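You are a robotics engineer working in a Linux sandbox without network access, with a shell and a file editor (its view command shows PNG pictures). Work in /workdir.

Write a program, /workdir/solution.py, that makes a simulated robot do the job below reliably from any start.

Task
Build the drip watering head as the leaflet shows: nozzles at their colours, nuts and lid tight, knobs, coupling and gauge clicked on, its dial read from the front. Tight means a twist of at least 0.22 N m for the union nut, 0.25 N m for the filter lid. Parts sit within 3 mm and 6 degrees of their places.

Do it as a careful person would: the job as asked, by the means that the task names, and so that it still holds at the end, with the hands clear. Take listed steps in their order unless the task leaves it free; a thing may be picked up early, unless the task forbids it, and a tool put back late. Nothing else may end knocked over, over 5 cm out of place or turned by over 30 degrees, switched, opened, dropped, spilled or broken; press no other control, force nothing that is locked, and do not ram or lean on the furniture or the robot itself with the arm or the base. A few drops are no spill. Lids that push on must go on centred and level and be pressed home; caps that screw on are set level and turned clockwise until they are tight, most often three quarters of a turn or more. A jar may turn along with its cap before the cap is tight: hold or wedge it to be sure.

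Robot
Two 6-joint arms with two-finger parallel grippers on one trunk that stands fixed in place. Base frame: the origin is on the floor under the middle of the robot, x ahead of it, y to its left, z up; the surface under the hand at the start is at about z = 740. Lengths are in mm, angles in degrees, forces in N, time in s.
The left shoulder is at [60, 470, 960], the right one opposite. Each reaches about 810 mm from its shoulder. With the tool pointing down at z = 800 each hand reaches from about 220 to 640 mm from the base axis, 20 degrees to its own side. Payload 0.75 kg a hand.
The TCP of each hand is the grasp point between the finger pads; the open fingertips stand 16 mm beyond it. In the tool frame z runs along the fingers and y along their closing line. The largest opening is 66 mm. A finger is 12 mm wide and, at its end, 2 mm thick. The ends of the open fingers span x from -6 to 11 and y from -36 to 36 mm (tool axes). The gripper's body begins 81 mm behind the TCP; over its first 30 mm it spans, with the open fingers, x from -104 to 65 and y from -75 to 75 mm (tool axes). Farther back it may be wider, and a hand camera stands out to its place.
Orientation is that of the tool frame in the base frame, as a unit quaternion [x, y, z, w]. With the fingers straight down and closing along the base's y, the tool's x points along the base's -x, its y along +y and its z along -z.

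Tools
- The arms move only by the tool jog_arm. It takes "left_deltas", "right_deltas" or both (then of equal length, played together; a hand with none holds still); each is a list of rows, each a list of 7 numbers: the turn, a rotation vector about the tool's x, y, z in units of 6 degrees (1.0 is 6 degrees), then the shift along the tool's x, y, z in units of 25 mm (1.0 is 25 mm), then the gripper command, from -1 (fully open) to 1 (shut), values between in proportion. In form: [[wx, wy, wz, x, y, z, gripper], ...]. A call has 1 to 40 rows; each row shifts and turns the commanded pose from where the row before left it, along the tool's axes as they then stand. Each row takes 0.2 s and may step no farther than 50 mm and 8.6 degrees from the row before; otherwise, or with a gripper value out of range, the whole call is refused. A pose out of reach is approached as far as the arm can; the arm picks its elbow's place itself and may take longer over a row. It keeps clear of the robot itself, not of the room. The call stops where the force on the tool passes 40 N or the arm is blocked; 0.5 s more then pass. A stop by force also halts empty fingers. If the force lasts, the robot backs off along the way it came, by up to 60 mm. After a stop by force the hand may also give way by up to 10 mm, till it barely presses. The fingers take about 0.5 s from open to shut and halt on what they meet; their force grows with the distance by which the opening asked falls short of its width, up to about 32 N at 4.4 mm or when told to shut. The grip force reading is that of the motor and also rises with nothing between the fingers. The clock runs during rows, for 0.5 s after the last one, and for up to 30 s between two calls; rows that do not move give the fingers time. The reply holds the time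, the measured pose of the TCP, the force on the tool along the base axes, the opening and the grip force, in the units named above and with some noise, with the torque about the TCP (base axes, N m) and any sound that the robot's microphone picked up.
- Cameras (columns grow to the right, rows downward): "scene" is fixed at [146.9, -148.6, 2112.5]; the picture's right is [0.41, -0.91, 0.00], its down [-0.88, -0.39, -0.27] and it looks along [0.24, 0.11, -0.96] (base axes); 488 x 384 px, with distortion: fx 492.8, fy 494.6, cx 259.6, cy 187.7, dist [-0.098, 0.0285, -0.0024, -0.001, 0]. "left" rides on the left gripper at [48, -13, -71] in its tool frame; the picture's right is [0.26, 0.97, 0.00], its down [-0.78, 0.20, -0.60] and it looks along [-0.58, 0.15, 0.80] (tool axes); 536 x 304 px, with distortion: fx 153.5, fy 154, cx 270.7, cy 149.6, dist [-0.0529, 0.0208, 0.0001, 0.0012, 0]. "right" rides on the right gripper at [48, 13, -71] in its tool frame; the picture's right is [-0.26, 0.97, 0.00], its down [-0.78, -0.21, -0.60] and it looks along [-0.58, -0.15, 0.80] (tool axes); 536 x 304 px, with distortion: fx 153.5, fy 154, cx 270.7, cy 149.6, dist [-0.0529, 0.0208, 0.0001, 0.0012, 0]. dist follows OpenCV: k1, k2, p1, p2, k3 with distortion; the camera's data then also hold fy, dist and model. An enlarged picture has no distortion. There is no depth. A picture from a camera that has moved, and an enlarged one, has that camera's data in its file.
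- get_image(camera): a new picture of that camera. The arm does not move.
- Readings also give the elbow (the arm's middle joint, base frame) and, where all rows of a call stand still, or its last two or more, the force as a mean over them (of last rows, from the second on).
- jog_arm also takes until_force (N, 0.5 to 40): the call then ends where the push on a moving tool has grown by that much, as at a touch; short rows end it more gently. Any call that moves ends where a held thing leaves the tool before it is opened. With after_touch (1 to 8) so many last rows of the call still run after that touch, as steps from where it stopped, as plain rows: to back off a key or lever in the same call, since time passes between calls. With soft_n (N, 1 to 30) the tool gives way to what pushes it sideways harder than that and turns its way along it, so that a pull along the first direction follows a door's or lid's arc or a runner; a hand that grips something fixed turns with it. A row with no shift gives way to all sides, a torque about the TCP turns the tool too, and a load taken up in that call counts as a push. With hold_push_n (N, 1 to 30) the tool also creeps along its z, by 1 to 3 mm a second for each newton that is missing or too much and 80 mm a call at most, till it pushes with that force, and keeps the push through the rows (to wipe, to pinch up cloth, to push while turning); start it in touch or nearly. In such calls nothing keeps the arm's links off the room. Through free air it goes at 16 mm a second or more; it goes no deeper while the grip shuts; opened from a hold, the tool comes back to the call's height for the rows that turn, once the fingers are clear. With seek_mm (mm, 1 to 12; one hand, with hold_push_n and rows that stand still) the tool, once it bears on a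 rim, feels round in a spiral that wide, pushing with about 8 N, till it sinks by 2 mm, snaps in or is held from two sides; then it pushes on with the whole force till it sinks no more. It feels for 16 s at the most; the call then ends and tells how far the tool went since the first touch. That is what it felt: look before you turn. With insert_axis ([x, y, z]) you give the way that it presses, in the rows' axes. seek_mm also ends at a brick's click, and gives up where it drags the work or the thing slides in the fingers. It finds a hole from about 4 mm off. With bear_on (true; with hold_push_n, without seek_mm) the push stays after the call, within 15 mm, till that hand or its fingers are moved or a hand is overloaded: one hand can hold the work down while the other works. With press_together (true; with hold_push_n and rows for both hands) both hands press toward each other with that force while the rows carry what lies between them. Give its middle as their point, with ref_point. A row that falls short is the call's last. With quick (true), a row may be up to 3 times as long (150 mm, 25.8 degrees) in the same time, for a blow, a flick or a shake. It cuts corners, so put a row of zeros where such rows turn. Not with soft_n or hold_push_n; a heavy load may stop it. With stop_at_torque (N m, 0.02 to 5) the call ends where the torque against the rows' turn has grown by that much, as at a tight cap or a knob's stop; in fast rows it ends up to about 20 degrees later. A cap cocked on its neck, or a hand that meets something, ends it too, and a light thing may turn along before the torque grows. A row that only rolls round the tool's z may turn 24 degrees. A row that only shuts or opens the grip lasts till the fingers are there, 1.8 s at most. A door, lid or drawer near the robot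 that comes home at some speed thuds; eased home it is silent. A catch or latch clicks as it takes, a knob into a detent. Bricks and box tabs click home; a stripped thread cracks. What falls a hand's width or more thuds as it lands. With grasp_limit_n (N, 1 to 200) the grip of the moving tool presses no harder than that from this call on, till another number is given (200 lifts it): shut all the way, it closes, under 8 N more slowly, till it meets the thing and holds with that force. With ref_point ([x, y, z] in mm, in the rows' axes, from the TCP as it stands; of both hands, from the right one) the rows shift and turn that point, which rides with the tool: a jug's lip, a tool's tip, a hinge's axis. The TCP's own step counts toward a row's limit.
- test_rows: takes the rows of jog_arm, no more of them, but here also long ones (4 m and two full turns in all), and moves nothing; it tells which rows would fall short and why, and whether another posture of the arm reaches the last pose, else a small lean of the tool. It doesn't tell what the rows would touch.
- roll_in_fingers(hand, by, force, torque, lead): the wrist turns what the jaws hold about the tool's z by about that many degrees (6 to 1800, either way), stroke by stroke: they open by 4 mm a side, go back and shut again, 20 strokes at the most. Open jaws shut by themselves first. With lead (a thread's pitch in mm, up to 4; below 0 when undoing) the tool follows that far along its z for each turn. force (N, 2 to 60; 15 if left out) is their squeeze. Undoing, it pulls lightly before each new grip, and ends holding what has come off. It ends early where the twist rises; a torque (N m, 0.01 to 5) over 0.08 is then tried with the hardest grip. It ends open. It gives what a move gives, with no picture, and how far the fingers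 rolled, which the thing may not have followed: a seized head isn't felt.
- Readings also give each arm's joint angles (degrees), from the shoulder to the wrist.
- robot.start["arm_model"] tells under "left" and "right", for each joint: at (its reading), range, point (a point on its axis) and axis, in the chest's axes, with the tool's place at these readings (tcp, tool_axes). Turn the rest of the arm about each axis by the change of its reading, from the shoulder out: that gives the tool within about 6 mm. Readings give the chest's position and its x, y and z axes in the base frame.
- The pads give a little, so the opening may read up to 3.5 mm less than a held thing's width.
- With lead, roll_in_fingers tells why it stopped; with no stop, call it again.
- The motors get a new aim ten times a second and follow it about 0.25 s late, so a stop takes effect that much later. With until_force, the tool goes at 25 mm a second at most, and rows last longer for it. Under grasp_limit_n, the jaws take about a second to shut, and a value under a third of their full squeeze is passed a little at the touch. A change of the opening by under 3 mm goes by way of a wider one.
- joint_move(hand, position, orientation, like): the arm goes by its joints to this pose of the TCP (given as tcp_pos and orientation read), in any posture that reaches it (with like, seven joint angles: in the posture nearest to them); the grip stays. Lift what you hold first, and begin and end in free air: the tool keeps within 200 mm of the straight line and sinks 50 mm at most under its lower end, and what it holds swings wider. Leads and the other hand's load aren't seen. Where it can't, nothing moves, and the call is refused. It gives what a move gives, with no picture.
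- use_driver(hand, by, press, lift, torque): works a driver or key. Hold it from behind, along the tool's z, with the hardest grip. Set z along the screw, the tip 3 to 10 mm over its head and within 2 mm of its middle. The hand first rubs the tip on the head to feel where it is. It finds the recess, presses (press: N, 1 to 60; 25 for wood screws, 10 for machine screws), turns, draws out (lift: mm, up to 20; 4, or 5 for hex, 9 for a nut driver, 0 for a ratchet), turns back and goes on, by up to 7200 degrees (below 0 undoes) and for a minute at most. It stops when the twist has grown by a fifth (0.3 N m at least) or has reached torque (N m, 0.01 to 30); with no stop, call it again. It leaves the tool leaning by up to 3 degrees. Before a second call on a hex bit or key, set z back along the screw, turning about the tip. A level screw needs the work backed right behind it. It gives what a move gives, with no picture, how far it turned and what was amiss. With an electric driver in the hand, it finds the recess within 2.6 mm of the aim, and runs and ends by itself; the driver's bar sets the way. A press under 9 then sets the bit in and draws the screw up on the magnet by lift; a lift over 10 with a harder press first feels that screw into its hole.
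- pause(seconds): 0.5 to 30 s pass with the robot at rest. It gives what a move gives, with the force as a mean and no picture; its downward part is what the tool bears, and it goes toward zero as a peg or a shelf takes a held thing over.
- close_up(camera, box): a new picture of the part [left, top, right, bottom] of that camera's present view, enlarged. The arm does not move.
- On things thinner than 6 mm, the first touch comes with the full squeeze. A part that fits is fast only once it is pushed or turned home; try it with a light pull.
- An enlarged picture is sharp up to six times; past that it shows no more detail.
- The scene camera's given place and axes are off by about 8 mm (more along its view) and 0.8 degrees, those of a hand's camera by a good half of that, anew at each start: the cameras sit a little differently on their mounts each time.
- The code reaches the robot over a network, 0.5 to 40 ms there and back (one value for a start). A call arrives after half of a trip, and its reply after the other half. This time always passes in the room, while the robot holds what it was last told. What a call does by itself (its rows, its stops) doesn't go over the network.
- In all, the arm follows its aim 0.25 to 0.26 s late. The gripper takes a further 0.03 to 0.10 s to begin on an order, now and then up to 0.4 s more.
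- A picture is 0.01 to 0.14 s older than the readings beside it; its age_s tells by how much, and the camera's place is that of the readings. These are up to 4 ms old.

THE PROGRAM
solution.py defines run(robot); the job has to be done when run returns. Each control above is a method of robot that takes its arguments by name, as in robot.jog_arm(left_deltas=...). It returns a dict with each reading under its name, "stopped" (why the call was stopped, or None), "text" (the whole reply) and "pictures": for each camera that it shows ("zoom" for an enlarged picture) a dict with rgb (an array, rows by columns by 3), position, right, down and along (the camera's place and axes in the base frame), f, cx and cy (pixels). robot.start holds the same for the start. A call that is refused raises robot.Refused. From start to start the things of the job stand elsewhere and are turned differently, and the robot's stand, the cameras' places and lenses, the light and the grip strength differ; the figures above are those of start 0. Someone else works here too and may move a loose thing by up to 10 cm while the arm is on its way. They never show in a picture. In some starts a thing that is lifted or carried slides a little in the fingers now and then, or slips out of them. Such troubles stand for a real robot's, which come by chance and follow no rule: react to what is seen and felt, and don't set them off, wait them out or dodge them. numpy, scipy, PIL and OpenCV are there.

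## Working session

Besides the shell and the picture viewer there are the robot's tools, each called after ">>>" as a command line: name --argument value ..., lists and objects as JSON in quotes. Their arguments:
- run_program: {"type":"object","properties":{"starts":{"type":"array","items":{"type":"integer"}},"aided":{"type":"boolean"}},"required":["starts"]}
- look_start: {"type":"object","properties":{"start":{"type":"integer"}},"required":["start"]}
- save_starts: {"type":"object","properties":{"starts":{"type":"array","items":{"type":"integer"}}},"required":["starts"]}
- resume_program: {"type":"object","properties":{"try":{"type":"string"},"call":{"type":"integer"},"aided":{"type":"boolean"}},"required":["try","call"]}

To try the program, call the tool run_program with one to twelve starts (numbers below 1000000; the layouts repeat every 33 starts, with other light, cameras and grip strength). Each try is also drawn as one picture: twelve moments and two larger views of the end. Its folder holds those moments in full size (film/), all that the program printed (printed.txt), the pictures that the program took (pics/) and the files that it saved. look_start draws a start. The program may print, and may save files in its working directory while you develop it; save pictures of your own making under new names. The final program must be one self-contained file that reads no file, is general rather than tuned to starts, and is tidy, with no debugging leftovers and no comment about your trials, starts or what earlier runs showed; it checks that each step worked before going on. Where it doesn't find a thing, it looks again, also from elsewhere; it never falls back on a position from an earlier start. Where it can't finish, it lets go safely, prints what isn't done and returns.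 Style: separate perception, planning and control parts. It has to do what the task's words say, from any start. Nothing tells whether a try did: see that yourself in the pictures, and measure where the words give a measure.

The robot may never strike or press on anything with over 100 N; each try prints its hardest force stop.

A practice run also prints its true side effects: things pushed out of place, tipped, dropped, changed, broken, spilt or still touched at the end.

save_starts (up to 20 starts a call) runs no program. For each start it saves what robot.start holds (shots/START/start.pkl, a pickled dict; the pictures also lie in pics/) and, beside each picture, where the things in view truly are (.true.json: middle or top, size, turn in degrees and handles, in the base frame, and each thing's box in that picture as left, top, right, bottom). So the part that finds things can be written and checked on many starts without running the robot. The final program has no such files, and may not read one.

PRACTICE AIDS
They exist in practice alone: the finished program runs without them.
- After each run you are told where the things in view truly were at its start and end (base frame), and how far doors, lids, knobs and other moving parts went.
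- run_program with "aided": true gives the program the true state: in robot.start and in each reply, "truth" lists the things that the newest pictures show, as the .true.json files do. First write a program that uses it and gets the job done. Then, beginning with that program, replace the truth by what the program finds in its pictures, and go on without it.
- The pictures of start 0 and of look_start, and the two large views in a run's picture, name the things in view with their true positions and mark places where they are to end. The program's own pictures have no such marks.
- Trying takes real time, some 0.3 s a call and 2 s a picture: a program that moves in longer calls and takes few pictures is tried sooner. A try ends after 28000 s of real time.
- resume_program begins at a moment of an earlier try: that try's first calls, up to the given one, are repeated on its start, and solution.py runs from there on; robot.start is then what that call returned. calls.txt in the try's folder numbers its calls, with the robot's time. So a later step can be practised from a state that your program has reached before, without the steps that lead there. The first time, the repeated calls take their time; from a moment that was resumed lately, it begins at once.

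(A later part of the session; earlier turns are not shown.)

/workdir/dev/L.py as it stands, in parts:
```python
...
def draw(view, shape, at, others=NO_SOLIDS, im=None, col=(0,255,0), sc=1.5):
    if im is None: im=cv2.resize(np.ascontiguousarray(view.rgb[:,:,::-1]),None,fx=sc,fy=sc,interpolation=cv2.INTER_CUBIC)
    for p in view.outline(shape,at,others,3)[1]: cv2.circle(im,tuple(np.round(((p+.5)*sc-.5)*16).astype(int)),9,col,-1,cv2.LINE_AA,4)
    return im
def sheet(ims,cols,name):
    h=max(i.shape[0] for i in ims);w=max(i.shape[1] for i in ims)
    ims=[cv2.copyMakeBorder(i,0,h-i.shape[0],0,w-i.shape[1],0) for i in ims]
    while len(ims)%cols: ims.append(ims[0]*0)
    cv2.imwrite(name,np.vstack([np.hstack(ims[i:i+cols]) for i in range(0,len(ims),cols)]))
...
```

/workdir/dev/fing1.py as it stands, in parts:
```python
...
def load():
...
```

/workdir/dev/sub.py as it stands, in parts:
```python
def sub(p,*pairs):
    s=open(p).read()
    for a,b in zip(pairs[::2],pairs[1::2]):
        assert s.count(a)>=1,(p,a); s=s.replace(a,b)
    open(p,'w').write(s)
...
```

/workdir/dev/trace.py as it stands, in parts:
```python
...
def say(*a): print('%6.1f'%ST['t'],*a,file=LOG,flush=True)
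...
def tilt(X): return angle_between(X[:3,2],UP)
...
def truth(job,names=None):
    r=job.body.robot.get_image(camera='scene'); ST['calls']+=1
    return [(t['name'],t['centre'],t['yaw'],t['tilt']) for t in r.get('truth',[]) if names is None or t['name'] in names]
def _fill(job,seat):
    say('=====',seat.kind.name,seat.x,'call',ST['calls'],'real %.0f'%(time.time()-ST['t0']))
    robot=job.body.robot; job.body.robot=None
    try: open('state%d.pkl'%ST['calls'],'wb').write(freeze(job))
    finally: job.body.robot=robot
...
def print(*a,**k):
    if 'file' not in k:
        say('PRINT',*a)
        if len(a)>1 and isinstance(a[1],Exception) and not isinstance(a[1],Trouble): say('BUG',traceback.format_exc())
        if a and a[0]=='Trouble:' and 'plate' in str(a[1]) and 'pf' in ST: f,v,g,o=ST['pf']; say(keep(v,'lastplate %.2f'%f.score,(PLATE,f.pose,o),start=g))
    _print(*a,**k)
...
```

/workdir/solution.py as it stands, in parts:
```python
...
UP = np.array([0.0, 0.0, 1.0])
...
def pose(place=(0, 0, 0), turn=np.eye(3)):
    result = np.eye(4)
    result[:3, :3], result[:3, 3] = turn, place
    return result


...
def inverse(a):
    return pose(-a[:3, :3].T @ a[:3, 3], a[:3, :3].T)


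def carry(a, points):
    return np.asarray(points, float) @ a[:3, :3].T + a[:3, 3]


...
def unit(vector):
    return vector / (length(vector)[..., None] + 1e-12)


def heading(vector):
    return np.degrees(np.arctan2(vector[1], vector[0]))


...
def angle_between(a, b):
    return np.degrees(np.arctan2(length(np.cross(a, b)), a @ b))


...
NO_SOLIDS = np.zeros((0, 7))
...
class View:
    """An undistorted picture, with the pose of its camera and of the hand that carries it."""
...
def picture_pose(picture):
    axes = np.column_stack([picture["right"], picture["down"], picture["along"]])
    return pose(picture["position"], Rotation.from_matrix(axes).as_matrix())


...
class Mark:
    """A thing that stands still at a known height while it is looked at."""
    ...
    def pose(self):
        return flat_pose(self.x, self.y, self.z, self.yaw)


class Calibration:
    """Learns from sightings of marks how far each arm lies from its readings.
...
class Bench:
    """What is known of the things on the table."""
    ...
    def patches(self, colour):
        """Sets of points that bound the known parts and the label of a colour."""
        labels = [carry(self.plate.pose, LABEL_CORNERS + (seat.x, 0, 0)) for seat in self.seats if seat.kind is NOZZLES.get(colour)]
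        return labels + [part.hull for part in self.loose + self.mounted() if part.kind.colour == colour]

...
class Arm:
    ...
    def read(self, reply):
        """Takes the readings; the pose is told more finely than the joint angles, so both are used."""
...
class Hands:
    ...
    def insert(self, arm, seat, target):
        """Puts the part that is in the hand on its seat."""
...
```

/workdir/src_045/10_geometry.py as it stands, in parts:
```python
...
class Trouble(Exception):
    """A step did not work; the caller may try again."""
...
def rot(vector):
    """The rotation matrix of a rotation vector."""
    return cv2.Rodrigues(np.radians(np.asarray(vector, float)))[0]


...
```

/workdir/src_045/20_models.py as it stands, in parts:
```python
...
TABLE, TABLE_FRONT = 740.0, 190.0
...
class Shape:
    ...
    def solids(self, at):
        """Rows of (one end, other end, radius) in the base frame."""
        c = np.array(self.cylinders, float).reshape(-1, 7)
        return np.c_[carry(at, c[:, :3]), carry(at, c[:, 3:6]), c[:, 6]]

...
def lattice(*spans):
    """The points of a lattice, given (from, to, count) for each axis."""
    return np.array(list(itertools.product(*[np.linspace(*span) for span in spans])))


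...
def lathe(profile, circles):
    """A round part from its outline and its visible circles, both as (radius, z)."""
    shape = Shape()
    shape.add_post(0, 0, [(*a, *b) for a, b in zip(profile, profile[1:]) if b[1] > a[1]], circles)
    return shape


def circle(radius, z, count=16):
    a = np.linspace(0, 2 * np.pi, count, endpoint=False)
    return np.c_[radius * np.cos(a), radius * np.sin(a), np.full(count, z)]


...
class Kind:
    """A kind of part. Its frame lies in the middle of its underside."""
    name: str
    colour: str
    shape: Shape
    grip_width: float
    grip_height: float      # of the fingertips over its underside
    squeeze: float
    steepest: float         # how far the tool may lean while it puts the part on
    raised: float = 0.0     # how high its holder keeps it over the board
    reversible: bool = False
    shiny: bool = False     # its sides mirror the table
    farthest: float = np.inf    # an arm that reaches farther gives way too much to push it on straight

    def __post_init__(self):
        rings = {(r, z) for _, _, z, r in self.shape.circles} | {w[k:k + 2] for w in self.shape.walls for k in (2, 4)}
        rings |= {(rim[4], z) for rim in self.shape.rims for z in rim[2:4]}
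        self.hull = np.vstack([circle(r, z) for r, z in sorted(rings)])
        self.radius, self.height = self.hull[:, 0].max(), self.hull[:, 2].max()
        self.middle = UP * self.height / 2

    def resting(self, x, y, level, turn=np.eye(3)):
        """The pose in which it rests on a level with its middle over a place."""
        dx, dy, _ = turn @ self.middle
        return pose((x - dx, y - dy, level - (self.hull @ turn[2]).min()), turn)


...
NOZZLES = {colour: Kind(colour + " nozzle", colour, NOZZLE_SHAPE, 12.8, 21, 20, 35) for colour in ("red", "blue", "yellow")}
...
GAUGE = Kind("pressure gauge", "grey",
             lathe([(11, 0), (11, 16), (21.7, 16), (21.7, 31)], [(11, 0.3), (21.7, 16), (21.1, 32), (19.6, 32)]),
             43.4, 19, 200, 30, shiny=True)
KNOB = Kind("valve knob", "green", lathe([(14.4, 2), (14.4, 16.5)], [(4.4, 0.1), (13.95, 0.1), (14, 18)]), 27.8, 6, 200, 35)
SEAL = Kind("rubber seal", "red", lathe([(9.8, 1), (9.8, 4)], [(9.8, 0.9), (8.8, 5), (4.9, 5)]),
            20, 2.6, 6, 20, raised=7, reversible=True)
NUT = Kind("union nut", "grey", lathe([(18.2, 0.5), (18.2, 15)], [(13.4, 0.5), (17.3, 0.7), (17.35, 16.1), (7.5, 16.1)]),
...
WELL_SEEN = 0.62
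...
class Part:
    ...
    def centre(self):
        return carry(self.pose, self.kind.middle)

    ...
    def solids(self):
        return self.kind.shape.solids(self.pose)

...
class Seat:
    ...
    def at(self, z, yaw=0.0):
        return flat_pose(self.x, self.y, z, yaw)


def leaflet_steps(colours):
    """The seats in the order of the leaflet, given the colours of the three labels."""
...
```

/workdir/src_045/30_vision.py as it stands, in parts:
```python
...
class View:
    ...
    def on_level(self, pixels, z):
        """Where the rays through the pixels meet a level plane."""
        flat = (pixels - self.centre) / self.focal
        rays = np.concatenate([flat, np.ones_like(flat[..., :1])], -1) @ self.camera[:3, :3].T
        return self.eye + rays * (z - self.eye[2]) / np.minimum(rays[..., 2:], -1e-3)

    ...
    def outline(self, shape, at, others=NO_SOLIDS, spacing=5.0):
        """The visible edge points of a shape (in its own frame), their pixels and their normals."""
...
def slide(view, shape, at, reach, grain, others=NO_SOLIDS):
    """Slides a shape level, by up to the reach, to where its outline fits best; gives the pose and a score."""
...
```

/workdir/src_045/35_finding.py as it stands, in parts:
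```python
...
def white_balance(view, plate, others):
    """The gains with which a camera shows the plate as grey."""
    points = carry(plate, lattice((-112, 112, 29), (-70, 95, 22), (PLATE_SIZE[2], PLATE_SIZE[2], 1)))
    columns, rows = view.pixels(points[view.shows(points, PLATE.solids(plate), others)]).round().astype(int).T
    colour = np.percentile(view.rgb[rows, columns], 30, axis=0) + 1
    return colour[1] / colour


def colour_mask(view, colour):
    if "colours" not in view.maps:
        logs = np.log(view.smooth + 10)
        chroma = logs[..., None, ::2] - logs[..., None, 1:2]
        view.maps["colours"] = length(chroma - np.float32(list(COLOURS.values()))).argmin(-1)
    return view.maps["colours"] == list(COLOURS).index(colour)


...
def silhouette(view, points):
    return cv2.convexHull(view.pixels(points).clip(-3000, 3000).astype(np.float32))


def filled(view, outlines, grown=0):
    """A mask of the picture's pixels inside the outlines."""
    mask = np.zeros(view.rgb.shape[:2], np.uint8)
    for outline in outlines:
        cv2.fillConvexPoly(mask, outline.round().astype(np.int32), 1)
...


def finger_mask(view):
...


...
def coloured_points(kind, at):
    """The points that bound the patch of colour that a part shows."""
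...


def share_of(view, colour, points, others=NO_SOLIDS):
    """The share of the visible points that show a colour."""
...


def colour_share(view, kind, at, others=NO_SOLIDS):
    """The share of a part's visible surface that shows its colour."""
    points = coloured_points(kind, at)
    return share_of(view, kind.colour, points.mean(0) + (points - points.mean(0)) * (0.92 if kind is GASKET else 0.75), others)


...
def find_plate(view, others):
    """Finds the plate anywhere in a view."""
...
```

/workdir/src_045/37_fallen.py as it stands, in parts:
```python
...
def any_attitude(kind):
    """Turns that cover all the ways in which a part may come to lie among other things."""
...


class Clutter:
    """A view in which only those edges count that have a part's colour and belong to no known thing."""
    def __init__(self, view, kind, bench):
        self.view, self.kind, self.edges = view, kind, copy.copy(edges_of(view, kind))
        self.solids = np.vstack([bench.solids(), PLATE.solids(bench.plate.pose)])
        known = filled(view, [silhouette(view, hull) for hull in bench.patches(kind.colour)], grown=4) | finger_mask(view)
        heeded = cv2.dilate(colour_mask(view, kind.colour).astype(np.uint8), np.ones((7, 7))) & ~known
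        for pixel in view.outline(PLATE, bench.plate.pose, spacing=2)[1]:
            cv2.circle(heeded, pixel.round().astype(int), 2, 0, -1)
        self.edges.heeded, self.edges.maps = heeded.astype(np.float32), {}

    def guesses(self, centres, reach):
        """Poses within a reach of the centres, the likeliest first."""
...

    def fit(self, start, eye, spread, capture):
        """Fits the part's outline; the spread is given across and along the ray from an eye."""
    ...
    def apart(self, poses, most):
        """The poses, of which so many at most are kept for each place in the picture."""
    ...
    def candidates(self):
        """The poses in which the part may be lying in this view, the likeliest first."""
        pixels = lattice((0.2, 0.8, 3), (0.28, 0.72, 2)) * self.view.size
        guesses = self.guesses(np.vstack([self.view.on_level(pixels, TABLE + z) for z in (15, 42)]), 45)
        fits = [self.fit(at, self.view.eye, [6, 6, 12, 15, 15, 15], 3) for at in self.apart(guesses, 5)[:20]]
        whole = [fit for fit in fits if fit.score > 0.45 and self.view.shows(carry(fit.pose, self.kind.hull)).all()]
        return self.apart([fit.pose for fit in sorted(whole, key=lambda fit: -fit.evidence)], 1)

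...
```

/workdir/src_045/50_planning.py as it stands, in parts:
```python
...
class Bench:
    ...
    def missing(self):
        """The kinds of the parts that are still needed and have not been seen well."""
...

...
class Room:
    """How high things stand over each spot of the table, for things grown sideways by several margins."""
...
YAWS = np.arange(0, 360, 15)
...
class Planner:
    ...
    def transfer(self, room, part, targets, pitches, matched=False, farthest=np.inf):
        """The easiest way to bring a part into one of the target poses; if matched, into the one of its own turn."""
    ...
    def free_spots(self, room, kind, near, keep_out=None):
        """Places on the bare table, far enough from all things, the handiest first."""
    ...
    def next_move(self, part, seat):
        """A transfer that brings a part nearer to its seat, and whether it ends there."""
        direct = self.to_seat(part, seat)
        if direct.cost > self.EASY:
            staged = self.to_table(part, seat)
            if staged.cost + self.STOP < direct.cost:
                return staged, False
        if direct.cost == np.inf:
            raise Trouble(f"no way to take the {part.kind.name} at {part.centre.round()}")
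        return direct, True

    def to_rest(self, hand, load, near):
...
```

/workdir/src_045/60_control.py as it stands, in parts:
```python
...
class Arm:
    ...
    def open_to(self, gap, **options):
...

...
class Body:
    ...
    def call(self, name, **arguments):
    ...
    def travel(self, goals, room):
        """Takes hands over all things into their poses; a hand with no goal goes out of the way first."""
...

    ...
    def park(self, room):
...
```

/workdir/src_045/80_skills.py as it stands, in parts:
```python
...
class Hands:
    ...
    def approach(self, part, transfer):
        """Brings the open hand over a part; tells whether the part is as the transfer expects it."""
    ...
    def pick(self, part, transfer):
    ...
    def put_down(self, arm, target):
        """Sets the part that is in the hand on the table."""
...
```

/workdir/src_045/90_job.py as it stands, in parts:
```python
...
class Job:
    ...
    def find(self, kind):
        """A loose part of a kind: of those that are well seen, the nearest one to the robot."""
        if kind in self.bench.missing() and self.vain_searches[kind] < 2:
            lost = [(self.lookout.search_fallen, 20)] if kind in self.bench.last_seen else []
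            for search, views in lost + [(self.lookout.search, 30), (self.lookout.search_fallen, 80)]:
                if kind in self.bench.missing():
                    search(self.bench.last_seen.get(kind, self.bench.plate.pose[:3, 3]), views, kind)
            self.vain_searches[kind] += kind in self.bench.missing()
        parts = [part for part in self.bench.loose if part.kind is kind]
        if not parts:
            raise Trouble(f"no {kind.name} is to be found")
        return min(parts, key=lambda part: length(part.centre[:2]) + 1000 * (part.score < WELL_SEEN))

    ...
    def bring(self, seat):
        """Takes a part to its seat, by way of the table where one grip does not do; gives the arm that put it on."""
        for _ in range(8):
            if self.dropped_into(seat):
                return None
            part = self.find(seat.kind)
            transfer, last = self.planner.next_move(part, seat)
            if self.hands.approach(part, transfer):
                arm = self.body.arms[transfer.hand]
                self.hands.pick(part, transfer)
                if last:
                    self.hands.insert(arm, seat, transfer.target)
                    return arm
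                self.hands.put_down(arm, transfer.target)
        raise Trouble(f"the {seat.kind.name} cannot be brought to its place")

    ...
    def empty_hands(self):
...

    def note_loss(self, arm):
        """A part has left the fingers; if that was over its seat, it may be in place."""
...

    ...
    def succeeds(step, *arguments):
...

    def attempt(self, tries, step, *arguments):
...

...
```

```bash
cd /workdir && cat > dev/e1.py <<'E'
exec(open('dev/sub.py').read())
sub('src/20_models.py',
'''    shiny: bool = False     # its sides mirror the table
''','''    shiny: bool = False     # its sides mirror the table
    trim: str = None        # a second colour, which shows from behind
''',
'''             lathe([(11, 0), (11, 16), (21.7, 16), (21.7, 31)], [(11, 0.3), (21.7, 16), (21.1, 32), (19.6, 32)]),
             43.4, 19, 200, 30, shiny=True)
''','''             lathe([(11, 0), (11, 16), (21.7, 16), (21.7, 31)],
                   [(5.7, 0.3), (11, 0.3), (11, 15.9), (21.7, 16), (21.1, 32), (19.6, 32)]),
             43.4, 19, 200, 30, shiny=True, trim="yellow")
GAUGE_SOCKET = np.vstack([circle(8.3, z, 12) for z in (1, 4, 7, 10)])      # points within its brass socket
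''')
sub('src/35_finding.py',
'''    """The share of a part's visible surface that shows its colour."""
    points = coloured_points(kind, at)
''','''    """The share of a part's visible surface that shows its colour. A gauge that lies is known by its socket or its face."""
    points = coloured_points(kind, at)
    if kind is GAUGE and at[2, 2] <= 0.7:
        if unit(view.eye - at[:3, 3]) @ at[:3, 2] < 0.6:
            return share_of(view, kind.trim, carry(at, GAUGE_SOCKET), np.vstack([others, kind.shape.solids(at)[1:]]))
        points = carry(at, circle(kind.radius, kind.height))
''')
sub('src/37_fallen.py',
'''        known = filled(view, [silhouette(view, hull) for hull in bench.patches(kind.colour)], grown=4) | finger_mask(view)
        heeded = cv2.dilate(colour_mask(view, kind.colour).astype(np.uint8), np.ones((7, 7))) & ~known
''','''        colours = (kind.colour, kind.trim or kind.colour)
        known = filled(view, [silhouette(view, hull) for colour in colours for hull in bench.patches(colour)], grown=4)
        coloured = np.any([colour_mask(view, colour) for colour in colours], axis=0)
        heeded = cv2.dilate(coloured.astype(np.uint8), np.ones((7, 7))) & ~(known | finger_mask(view))
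''')
E
python3 dev/e1.py && ./build.sh >/dev/null; cp dev/final_045.py solution.py
cat > dev/h1.py <<'E'
import sys,json,importlib; sys.path.insert(0,'dev')
from vv import *
S=pickle.load(open('shots/364/start.pkl','rb')); cal=Calibration(S)
def getp(n,hand='right'):
    d=json.load(open('runs/045_start364/pics/%03d_zoom.json'%n)); d['rgb']=cv2.imread('runs/045_start364/pics/%03d_zoom.png'%n)[:,:,::-1].copy()
    cam=picture_pose(d); return View(d,cam,cam@inverse(cal.given_mounts[hand]),0.0,GAINS)
GAINS=np.ones(3)
bench=Bench(plate=Mark(379,97,TABLE,176+90*int(sys.argv[1]) if len(sys.argv)>1 else 176),seats=leaflet_steps(list(NOZZLES)))
v=getp(486); f=find_plate(v,NO_SOLIDS); print(f.score,f.pose[:3,3],heading(f.pose[:,0])); GAINS=white_balance(v,f.pose,NO_SOLIDS); print(GAINS)
for s in bench.seats[:4]: s.height=s.home
if __name__=='__main__':
  ims=[]
  for n in (437,440,442,457,459,462):
    v=getp(n); C=Clutter(v,GAUGE,bench); t=time.time(); cs=C.candidates()
    print(n,['%s t%.0f %.2f'%(carry(c,GAUGE.middle).round(),angle_between(c[:3,2],UP),C.fit(c,v.eye,[.01]*6,.8).score) for c in cs],'%.1fs'%(time.time()-t))
    ims.append(draw(v,GAUGE.shape,cs[0],sc=1) if cs else v.rgb[:,:,::-1].copy())
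    m=np.zeros_like(v.rgb); m[colour_mask(v,'grey')]=200; m[colour_mask(v,'yellow')]=(0,220,220); ims.append(m)
  sheet(ims,4,'dev/t.png')
E
export OMP_NUM_THREADS=1 OPENBLAS_NUM_THREADS=1; python3 dev/h1.py
```

```text
0.775112443778111 [385.67  85.81 748.41] 174.06071564343648
[1.03 1.   1.02]
437 ['[ 331. -225.  751.] t177 0.80'] 3.1s
440 [] 2.6s
442 [] 2.4s
457 ['[ 334. -226.  757.] t176 0.98'] 2.5s
459 ['[ 337. -219.  760.] t175 0.80'] 2.4s
462 [] 2.6s
```

View /workdir/dev/t.png

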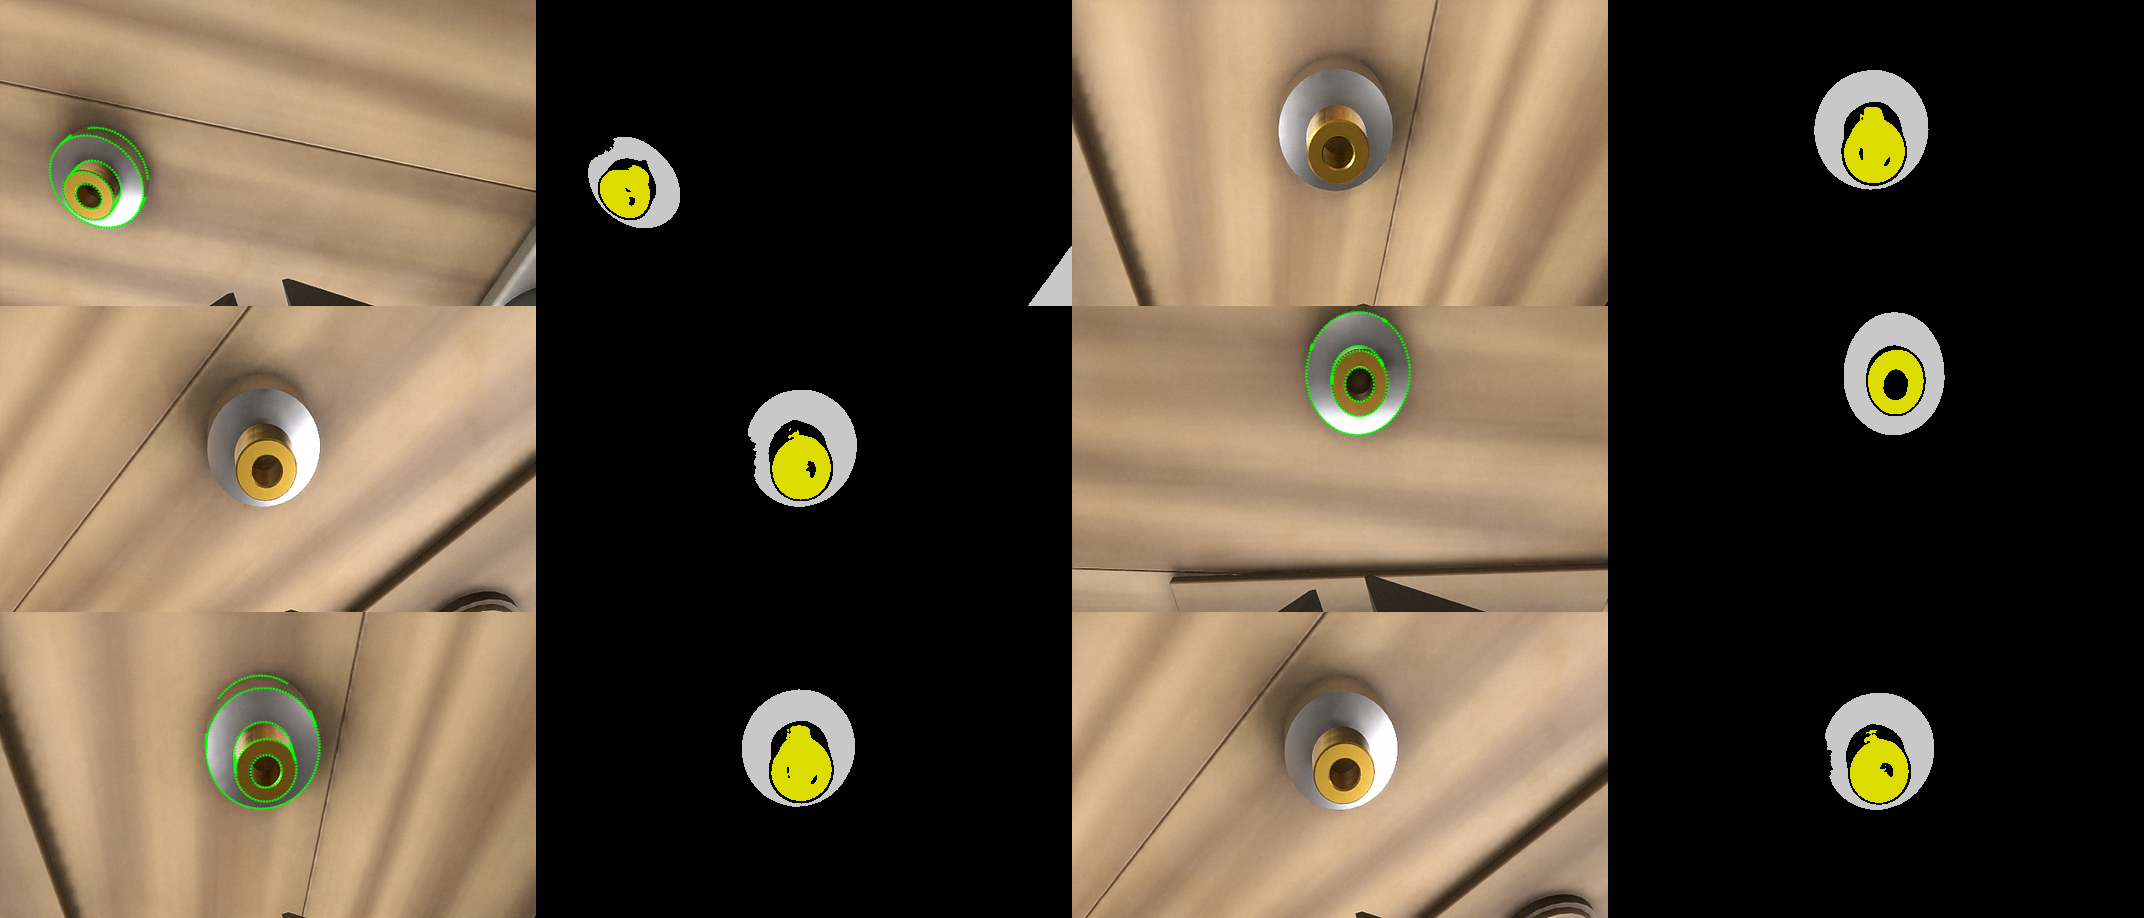

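```bash
cd /workdir && cat > dev/h2.py <<'E'
from h1 import *
print(len(list(any_attitude(GAUGE))))
for n in (437,440,442,457,459,462):
    v=getp(n); C=Clutter(v,GAUGE,bench); pixels = lattice((0.2, 0.8, 3), (0.28, 0.72, 2)) * v.size
    cen=np.vstack([v.on_level(pixels, TABLE + z) for z in (15, 42)]); k=GAUGE
    slid=sorted([slide(C.edges,k.shape,pose(c-t@k.middle,t),45,1.3) for c in cen for t in any_attitude(k)],key=lambda g:-g[1])
    print(n,'slid',[(round(angle_between(a[:3,2],UP)),round(s,2),len(v.outline(k.shape,a)[0])) for a,s in slid[:12]])
    print('   first down',[(i,round(angle_between(a[:3,2],UP)),round(s,2),len(v.outline(k.shape,a)[0])) for i,(a,s) in enumerate(slid) if a[2,2]<-.9][:5])
    g=C.guesses(cen,45); 
    print('   kept',[(round(angle_between(a[:3,2],UP)),round(C.fit(a,v.eye,[6,6,12,15,15,15],3).score,2)) for a in C.apart(g,5)[:20]])
E
export OMP_NUM_THREADS=1 OPENBLAS_NUM_THREADS=1; python3 dev/h2.py
```

```text
0.775112443778111 [385.67  85.81 748.41] 174.06071564343648
[1.03 1.   1.02]
125
437 slid [(162, 0.22, 147), (180, 0.22, 162), (162, 0.22, 166), (18, 0.21, 131), (36, 0.21, 132), (36, 0.2, 141), (180, 0.2, 188), (36, 0.2, 134), (54, 0.2, 137), (162, 0.19, 170), (18, 0.19, 137), (18, 0.19, 132)]
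   first down [(0, 162, 0.22, 147), (1, 180, 0.22, 162), (2, 162, 0.22, 166), (6, 180, 0.2, 188), (9, 162, 0.19, 170)]
   kept [(162, 0.8), (180, 0.79), (180, 0.39), (162, 0.78), (162, 0.16), (54, np.float64(0.17)), (18, 0.2), (54, np.float64(0.0))]
440 slid [(36, 0.27, 184), (36, 0.25, 184), (36, 0.23, 208), (36, 0.23, 195), (36, 0.22, 194), (18, 0.22, 204), (36, 0.22, 160), (54, 0.22, 191), (54, 0.22, 177), (18, 0.22, 202), (0, 0.22, 201), (18, 0.22, 184)]
   first down [(13, 162, 0.21, 209), (16, 162, 0.21, 212), (20, 162, 0.2, 177), (26, 162, 0.2, 181), (31, 180, 0.19, 226)]
   kept [(36, 0.01), (36, np.float64(0.09)), (36, 0.16), (18, np.float64(0.08)), (36, 0.01), (180, 0.19), (54, 0.24), (54, np.float64(0.3)), (72, np.float64(0.15))]
442 slid [(36, 0.27, 179), (36, 0.26, 170), (36, 0.25, 166), (180, 0.24, 229), (36, 0.24, 168), (18, 0.24, 162), (54, 0.23, 167), (18, 0.23, 176), (54, 0.22, 184), (36, 0.22, 175), (180, 0.22, 197), (54, 0.21, 168)]
   first down [(3, 180, 0.24, 229), (10, 180, 0.22, 197), (13, 162, 0.21, 181), (17, 162, 0.2, 214), (18, 162, 0.19, 213)]
   kept [(180, 0.15), (36, np.float64(0.3)), (36, 0.21), (36, 0.35), (36, 0.32), (54, 0.21), (144, 0.35), (126, 0.18), (72, np.float64(0.2)), (72, np.float64(0.17))]
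457 slid [(180, 0.32, 167), (18, 0.26, 143), (0, 0.25, 134), (18, 0.25, 139), (18, 0.24, 150), (18, 0.23, 149), (162, 0.23, 169), (162, 0.23, 167), (36, 0.22, 142), (36, 0.22, 164), (18, 0.22, 146), (36, 0.21, 160)]
   first down [(0, 180, 0.32, 167), (6, 162, 0.23, 169), (7, 162, 0.23, 167), (13, 162, 0.21, 183), (19, 162, 0.2, 172)]
   kept [(180, 0.97), (18, 0.46), (162, 0.97), (162, 0.96), (18, 0.41), (108, np.float64(0.0))]
459 slid [(36, 0.26, 183), (36, 0.23, 185), (36, 0.22, 160), (18, 0.22, 183), (36, 0.21, 208), (18, 0.21, 202), (54, 0.21, 184), (162, 0.21, 207), (18, 0.21, 200), (0, 0.2, 173), (18, 0.2, 192), (54, 0.2, 164)]
   first down [(7, 162, 0.21, 207), (13, 162, 0.2, 175), (20, 162, 0.19, 213), (21, 162, 0.19, 184), (29, 180, 0.18, 228)]
   kept [(36, np.float64(0.0)), (36, 0.12), (36, 0.13), (18, 0.13), (162, 0.79), (162, 0.34), (54, 0.34), (54, 0.32), (72, np.float64(0.24))]
462 slid [(36, 0.26, 179), (36, 0.25, 167), (180, 0.25, 232), (36, 0.25, 172), (36, 0.24, 167), (18, 0.23, 163), (54, 0.23, 169), (36, 0.23, 176), (18, 0.22, 176), (54, 0.22, 168), (180, 0.22, 198), (54, 0.21, 184)]
   first down [(2, 180, 0.25, 232), (10, 180, 0.22, 198), (12, 162, 0.21, 180), (14, 162, 0.2, 214), (17, 162, 0.2, 216)]
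   kept [(180, 0.32), (36, 0.18), (36, 0.31), (36, 0.22), (36, 0.27), (54, 0.22), (144, 0.34), (72, np.float64(0.08)), (126, 0.19), (126, 0.31), (72, np.float64(0.17)), (54, 0.22), (72, np.float64(0.15))]
```

```bash
cd /workdir && cat dev/f1.py | head -30; sed -i 's/for at in self.apart(guesses, 5)\[:20\]\]/for at in self.apart(guesses, 16)[:48]]/' src/37_fallen.py && ./build.sh >/dev/null; cp dev/final_045.py solution.py; export OMP_NUM_THREADS=1 OPENBLAS_NUM_THREADS=1; python3 dev/h1.py
```

```text
from vv import *
import glob
def find_plate2(view, others=NO_SOLIDS):
    def likeliest(guesses, count):
        return sorted(guesses, key=lambda guess: -guess[1] * len(view.outline(PLATE, guess[0], others)[0]) ** 0.5)[:count]
    centres = view.on_level(lattice((0.2, 0.8, 5), (0.3, 0.7, 2)) * view.size, TABLE)
    guesses = [slide(view, PLATE, flat_pose(*centre, yaw), 60, 3.5, others) for centre in centres for yaw in range(0, 360, 9)]
    guesses = sorted(guesses, key=lambda guess: -guess[1])[:40]
    fits = [fit_plate(view, at, 15, others) for at, _ in likeliest(guesses, 5)]
    return max(fits, key=lambda fit: fit.score * min(1, fit.points / 250))
for run in sys.argv[1:]:
    V=pickle.load(open('runs/%s/views.pkl'%run,'rb')); F=[(i,d) for i,d in enumerate(V) if d['tag'].startswith('find')][:7]
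    for i,d in F:
        v=unpack(d); t=time.time(); f=find_plate2(v); print(run,i+1,d['tag'],'→ %.2f'%f.score,f.points,f.pose[:3,3].round(),'yaw %.0f'%heading(f.pose[:,0]),'%.1fs'%(time.time()-t),flush=True)
0.775112443778111 [385.67  85.81 748.41] 174.06071564343648
[1.03 1.   1.02]
437 ['[ 331. -225.  751.] t177 0.80'] 3.5s
440 ['[ 337. -220.  762.] t175 0.66'] 3.9s
442 ['[ 326. -233.  752.] t177 0.78'] 3.9s
457 ['[ 334. -226.  760.] t176 0.89'] 3.2s
459 ['[ 337. -219.  761.] t175 0.76'] 3.6s
462 ['[ 326. -234.  752.] t177 0.79'] 3.6s
```

```bash
cd /workdir && cat > dev/e2.py <<'E'
exec(open('dev/sub.py').read())
sub('src/50_planning.py',
'''                return staged, False
        if direct.cost == np.inf:
            raise Trouble(f"no way to take the {part.kind.name} at {part.centre.round()}")
        return direct, True
''','''                return staged, False
        return direct, True
''')
sub('src/90_job.py',
'''            self.vain_searches[kind] += kind in self.bench.missing()
''','''            self.vain_searches[kind] += kind in self.bench.missing()
        if kind not in self.bench.missing():
            self.bench.loose = [part for part in self.bench.loose if part.kind is not kind or part.score > 0]
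''',
'''            transfer, last = self.planner.next_move(part, seat)
''','''            transfer, last = self.planner.next_move(part, seat)
            if transfer.cost == np.inf:
                part.score = 0.0        # something else may have been taken for it, so the search goes on
                raise Trouble(f"no way to take the {part.kind.name} at {part.centre.round()}")
''')
E
python3 dev/e2.py; grep -l '"dropped"\|'"'dropped'" dev/*.py; cat $(grep -l "'dropped'" dev/ex*.py | head -1)
cat > dev/ex28.py <<'E'

def run(robot):
    try:
        job=Job(robot); job.attempt(3,job.get_ready); seat=job.bench.seats[4]; job.bench.seats=[seat]; b=job.bench
        rng=np.random.default_rng(int(robot.start['left_tcp_pos'][0]*10))
        def drop(k):
            job.empty_hands(); part=job.find(GAUGE); room=Room(b,part)
            x,y,_=job.planner.free_spots(room,GAUGE,part.centre)[2]
            for lean in (100,95,90,80):
                T=[GAUGE.resting(x,y,TABLE+(15,70,120)[k],rot(UP*yaw)@rot((0,w,0))) for yaw in YAWS for w in (lean,-lean)]
                t=job.planner.transfer(room,part,T,range(-180,180,5))
                if t.cost<np.inf: break
            else: raise Trouble('no drop plan')
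            if not job.hands.approach(part,t): raise Trouble('approach again')
            job.hands.pick(part,t); arm=job.body.arms[t.hand]; job.hands.travel(arm,t.target@inverse(arm.load.pose))
            job.note_loss(arm); arm.open_to(66); job.body.call('pause',seconds=2); say('DROPPED',k,lean,t.target[:3,3].round())
        def upright():
            job.empty_hands()
            for _ in range(8):
                part=job.find(GAUGE)
                if part.pose[2,2]>.95 and part.score>WELL_SEEN: return
                t,last=job.planner.next_move(part,seat)
                if t.cost==np.inf: part.score=0.0; raise Trouble('no way')
                if job.hands.approach(part,t): job.hands.pick(part,t); job.hands.put_down(job.body.arms[t.hand],t.target); say('   put',b.loose[-1].centre.round(),'tilt %.0f'%tilt(b.loose[-1].pose))
            raise Trouble('not upright')
        for k in range(3):
            if not job.attempt(4,drop,k): break
            job.succeeds(job.withdraw); job.body.park(Room(b)); say('TRUTH dropped',truth(job,['pressure gauge']))
            if k<2:
                ok=job.attempt(4,upright); job.body.park(Room(b)); say('RESULT',k,ok,truth(job,['pressure gauge']))
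                if not ok: break
        else:
            ok=job.attempt(4,job.fill,seat); job.attempt(1,job.finish); say('RESULT fill',ok,truth(job,['pressure gauge','manifold plate']))
    except BaseException: say(traceback.format_exc()); raise
    finally: pickle.dump(VIEWS,open('views.pkl','wb'))
E
sed -i 's/^def _fill(job,seat):/def _fill(job,seat):/' dev/trace.py; sed -i "s/('part',p.kind.name/('part',p.kind.name/" dev/trace.py; sed -i 's/search(self.bench.last_seen.get(kind, self.bench.plate.pose\[:3, 3\]), views, kind)/&/' src/90_job.py; ./build.sh dev dev/ex28.py
```

```text
dev/ex22.py
dev/s1.py

# ---------------- experiment: let parts fall on the way
_seed=int(os.getcwd().split('start')[-1]); _rng=np.random.default_rng(_seed)
_todo=[[SCREEN,GASKET,LID,COUPLING,GAUGE][_seed%5],[KNOB,SEAL][_seed%2],[NUT,list(NOZZLES.values())[_seed%3]][_seed//2%2]]
_insert=Hands.insert
def _dropping(s,arm,seat,target):
    if seat.kind in _todo:
        _todo.remove(seat.kind); goal=shifted(target,UP*30)@inverse(arm.load.pose); start=arm.tool; P=inverse(s.bench.plate.pose)
        way=s.body.way(arm,goal,Room(s.bench)); ps=[a for a in np.linspace(way[1],way[2],20) if (abs(carry(P,arm.chain.forward(a)[:3,3])[:2])>(175,155)).any()]
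        k=_rng.integers(len(ps)) if ps else 0
        s.body.move({arm:way[:2]+ps[k:k+1]},22); say('DROPPING',seat.kind.name,arm.held.centre.round())
        arm.grip=1-min(66,arm.gap+10)/33; load,arm.load=arm.load,None; s.body.play({arm:arm.still(4)}); arm.grip=1.0; s.body.play({arm:arm.still(5)}); arm.load=load
        s.body.call('pause',seconds=2)
        say('TRUTH',[t for t in truth(s) if t[0]==seat.kind.name])
        raise Trouble('dropped')
    return _insert(s,arm,seat,target)
Hands.insert=_dropping
def _build(self):
    failures=Counter()
    while self.bench.open_seats:
        seat=self.bench.open_seats[0]; failures[seat]+=not self.attempt(1,self.fill,seat)
        if failures[seat]>3: say('SKIP',seat.kind.name); self.bench.seats.remove(seat)
Job.build=_build
2715 solution.py
```

>>> run_program --starts '[1,2,3,4]' --aided true

```text
start 1: the program ran to its end; ended at 2631 s after 923 calls; force stops 0; side effects: none; picture: runs/047_start1/film.png
truly, at the start (base frame, mm): manifold plate middle [435.0, 94.0, 779.0], turned 166.0 degrees; rubber seal middle [490.0, 450.0, 757.0], turned -90.0 degrees; red nozzle middle [555.0, 380.0, 771.0], turned -90.0 degrees; rubber seal middle [490.0, 380.0, 757.0], turned -90.0 degrees; blue nozzle middle [555.0, 310.0, 771.0], turned -90.0 degrees; rubber seal middle [490.0, 310.0, 757.0], turned -90.0 degrees; yellow nozzle middle [555.0, 450.0, 771.0], turned -90.0 degrees; filter screen middle [650.0, -81.0, 772.0], turned 143.0 degrees; filter gasket middle [495.0, -221.0, 757.0], turned -86.0 degrees; union nut middle [625.0, 455.0, 756.0], turned -90.0 degrees; valve knob middle [693.0, 450.0, 758.0], turned -90.0 degrees; union nut middle [643.0, 396.0, 756.0], turned -172.0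 degrees; valve knob middle [693.0, 380.0, 758.0], turned -90.0 degrees; union nut middle [625.0, 305.0, 756.0], turned -90.0 degrees; valve knob middle [693.0, 310.0, 758.0], turned -90.0 degrees; filter lid middle [578.0, -125.0, 763.0], turned -86.0 degrees
truly, at the end (base frame, mm): manifold plate middle [435.0, 94.0, 779.0], turned 166.0 degrees; rubber seal middle [490.0, 450.0, 757.0], turned -90.0 degrees; red nozzle middle [555.0, 380.0, 771.0], turned -90.0 degrees; rubber seal middle [490.0, 380.0, 757.0], turned -90.0 degrees; blue nozzle middle [555.0, 310.0, 771.0], turned -90.0 degrees; rubber seal middle [490.0, 310.0, 757.0], turned -90.0 degrees; yellow nozzle middle [555.0, 450.0, 771.0], turned -90.0 degrees; filter screen middle [650.0, -81.0, 772.0], turned 143.0 degrees; filter gasket middle [495.0, -221.0, 757.0], turned -86.0 degrees; union nut middle [625.0, 455.0, 756.0], turned -90.0 degrees; valve knob middle [693.0, 450.0, 758.0], turned -90.0 degrees; union nut middle [643.0, 396.0, 756.0], turned -172.0 degrees; valve knob middle [693.0, 380.0, 758.0], turned -90.0 degrees; union nut middle [625.0, 305.0, 756.0], turned -90.0 degrees; valve knob middle [693.0, 310.0, 758.0], turned -90.0 degrees; filter lid middle [578.0, -125.0, 763.0], turned -86.0 degrees
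Trouble: approach again
Trouble: no pressure gauge is to be found
Trouble: no pressure gauge is to be found
Trouble: no pressure gauge is to be found
Trouble: no pressure gauge is to be found

start 2: the program ran to its end; ended at 2943 s after 1009 calls; force stops 0; side effects: none; picture: runs/047_start2/film.png
truly, at the start (base frame, mm): manifold plate middle [541.0, 46.0, 779.0], turned -97.0 degrees; rubber seal middle [440.0, 400.0, 757.0], turned -90.0 degrees; red nozzle middle [505.0, 330.0, 771.0], turned -90.0 degrees; rubber seal middle [440.0, 330.0, 757.0], turned -90.0 degrees; blue nozzle middle [505.0, 260.0, 771.0], turned -90.0 degrees; rubber seal middle [440.0, 260.0, 757.0], turned -90.0 degrees; yellow nozzle middle [505.0, 400.0, 771.0], turned -90.0 degrees; filter screen middle [580.0, -333.0, 772.0], turned 160.0 degrees; filter gasket middle [449.0, -266.0, 757.0], turned -87.0 degrees; union nut middle [574.0, 422.0, 756.0], turned -45.0 degrees; valve knob middle [643.0, 400.0, 758.0], turned -90.0 degrees; union nut middle [571.0, 344.0, 756.0], turned -156.0 degrees; valve knob middle [643.0, 330.0, 758.0], turned -90.0 degrees; union nut middle [575.0, 255.0, 756.0], turned -90.0 degrees; valve knob middle [643.0, 260.0, 758.0], turned -90.0 degrees; filter lid middle [534.0, -171.0, 763.0], turned -87.0 degrees
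truly, at the end (base frame, mm): manifold plate middle [541.0, 46.0, 779.0], turned -97.0 degrees; rubber seal middle [440.0, 400.0, 757.0], turned -90.0 degrees; red nozzle middle [505.0, 330.0, 771.0], turned -90.0 degrees; rubber seal middle [440.0, 330.0, 757.0], turned -90.0 degrees; blue nozzle middle [505.0, 260.0, 771.0], turned -90.0 degrees; rubber seal middle [440.0, 260.0, 757.0], turned -90.0 degrees; yellow nozzle middle [505.0, 400.0, 771.0], turned -90.0 degrees; filter screen middle [580.0, -333.0, 772.0], turned 160.0 degrees; filter gasket middle [449.0, -266.0, 757.0], turned -87.0 degrees; union nut middle [574.0, 422.0, 756.0], turned -45.0 degrees; valve knob middle [643.0, 400.0, 758.0], turned -90.0 degrees; union nut middle [571.0, 344.0, 756.0], turned -156.0 degrees; valve knob middle [643.0, 330.0, 758.0], turned -90.0 degrees; union nut middle [575.0, 255.0, 756.0], turned -90.0 degrees; valve knob middle [643.0, 260.0, 758.0], turned -90.0 degrees; filter lid middle [534.0, -171.0, 763.0], turned -87.0 degrees
Trouble: approach again
Trouble: no pressure gauge is to be found
Trouble: no pressure gauge is to be found
Trouble: no pressure gauge is to be found
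Trouble: no pressure gauge is to be found

start 3: the program ran to its end; ended at 2941 s after 1105 calls; force stops 0; side effects: none; picture: runs/047_start3/film.png
truly, at the start (base frame, mm): manifold plate middle [506.0, 44.0, 779.0], turned -96.0 degrees; rubber seal middle [440.0, 400.0, 757.0], turned -90.0 degrees; red nozzle middle [505.0, 330.0, 771.0], turned -90.0 degrees; rubber seal middle [440.0, 330.0, 757.0], turned -90.0 degrees; blue nozzle middle [505.0, 260.0, 771.0], turned -90.0 degrees; rubber seal middle [440.0, 260.0, 757.0], turned -90.0 degrees; yellow nozzle middle [505.0, 400.0, 771.0], turned -90.0 degrees; filter screen middle [408.0, -143.0, 772.0], turned -26.0 degrees; filter gasket middle [455.0, -260.0, 757.0], turned -90.0 degrees; union nut middle [575.0, 405.0, 756.0], turned -90.0 degrees; valve knob middle [643.0, 400.0, 758.0], turned -90.0 degrees; union nut middle [575.0, 330.0, 756.0], turned -90.0 degrees; valve knob middle [643.0, 330.0, 758.0], turned -90.0 degrees; union nut middle [575.0, 255.0, 756.0], turned -90.0 degrees; valve knob middle [661.0, 251.0, 758.0], turned 171.0 degrees; filter lid middle [545.0, -170.0, 763.0], turned -90.0 degrees
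truly, at the end (base frame, mm): manifold plate middle [506.0, 44.0, 779.0], turned -96.0 degrees; rubber seal middle [440.0, 400.0, 757.0], turned -90.0 degrees; red nozzle middle [505.0, 330.0, 771.0], turned -90.0 degrees; rubber seal middle [440.0, 330.0, 757.0], turned -90.0 degrees; blue nozzle middle [505.0, 260.0, 771.0], turned -90.0 degrees; rubber seal middle [440.0, 260.0, 757.0], turned -90.0 degrees; yellow nozzle middle [505.0, 400.0, 771.0], turned -90.0 degrees; filter screen middle [408.0, -143.0, 772.0], turned -26.0 degrees; filter gasket middle [455.0, -260.0, 757.0], turned -90.0 degrees; union nut middle [575.0, 405.0, 756.0], turned -90.0 degrees; valve knob middle [643.0, 400.0, 758.0], turned -90.0 degrees; union nut middle [575.0, 330.0, 756.0], turned -90.0 degrees; valve knob middle [643.0, 330.0, 758.0], turned -90.0 degrees; union nut middle [575.0, 255.0, 756.0], turned -90.0 degrees; valve knob middle [661.0, 251.0, 758.0], turned 171.0 degrees; filter lid middle [545.0, -170.0, 763.0], turned -90.0 degrees
Trouble: approach again
Trouble: no way
Trouble: no way
Trouble: no way
Trouble: no way

start 4: the program ran to its end; ended at 3531 s after 1303 calls; force stops 0; side effects: none; picture: runs/047_start4/film.png
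truly, at the start (base frame, mm): manifold plate middle [532.0, -44.0, 779.0], turned -89.0 degrees; rubber seal middle [440.0, 300.0, 757.0], turned -90.0 degrees; red nozzle middle [505.0, 230.0, 771.0], turned -90.0 degrees; rubber seal middle [440.0, 230.0, 757.0], turned -90.0 degrees; blue nozzle middle [505.0, 160.0, 771.0], turned -90.0 degrees; rubber seal middle [440.0, 160.0, 757.0], turned -90.0 degrees; yellow nozzle middle [505.0, 300.0, 771.0], turned -90.0 degrees; filter screen middle [429.0, -425.0, 772.0], turned 55.0 degrees; filter gasket middle [423.0, -362.0, 757.0], turned -83.0 degrees; union nut middle [575.0, 305.0, 756.0], turned -90.0 degrees; valve knob middle [643.0, 300.0, 758.0], turned -90.0 degrees; union nut middle [576.0, 213.0, 756.0], turned -118.0 degrees; valve knob middle [643.0, 230.0, 758.0], turned -90.0 degrees; union nut middle [575.0, 155.0, 756.0], turned -90.0 degrees; valve knob middle [633.0, 179.0, 758.0], turned -162.0 degrees; filter lid middle [502.0, -262.0, 763.0], turned -83.0 degrees
truly, at the end (base frame, mm): manifold plate middle [532.0, -44.0, 779.0], turned -89.0 degrees; rubber seal middle [440.0, 300.0, 757.0], turned -90.0 degrees; red nozzle middle [505.0, 230.0, 771.0], turned -90.0 degrees; rubber seal middle [440.0, 230.0, 757.0], turned -90.0 degrees; blue nozzle middle [505.0, 160.0, 771.0], turned -90.0 degrees; rubber seal middle [440.0, 160.0, 757.0], turned -90.0 degrees; yellow nozzle middle [505.0, 300.0, 771.0], turned -90.0 degrees; filter screen middle [429.0, -425.0, 772.0], turned 55.0 degrees; filter gasket middle [423.0, -362.0, 757.0], turned -83.0 degrees; union nut middle [575.0, 305.0, 756.0], turned -90.0 degrees; valve knob middle [643.0, 300.0, 758.0], turned -90.0 degrees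; union nut middle [576.0, 213.0, 756.0], turned -118.0 degrees; valve knob middle [643.0, 230.0, 758.0], turned -90.0 degrees; union nut middle [575.0, 155.0, 756.0], turned -90.0 degrees; valve knob middle [633.0, 179.0, 758.0], turned -162.0 degrees; filter lid middle [502.0, -262.0, 763.0], turned -83.0 degrees
Trouble: approach again
Trouble: no way
Trouble: no way
Trouble: no way
Trouble: no way
```

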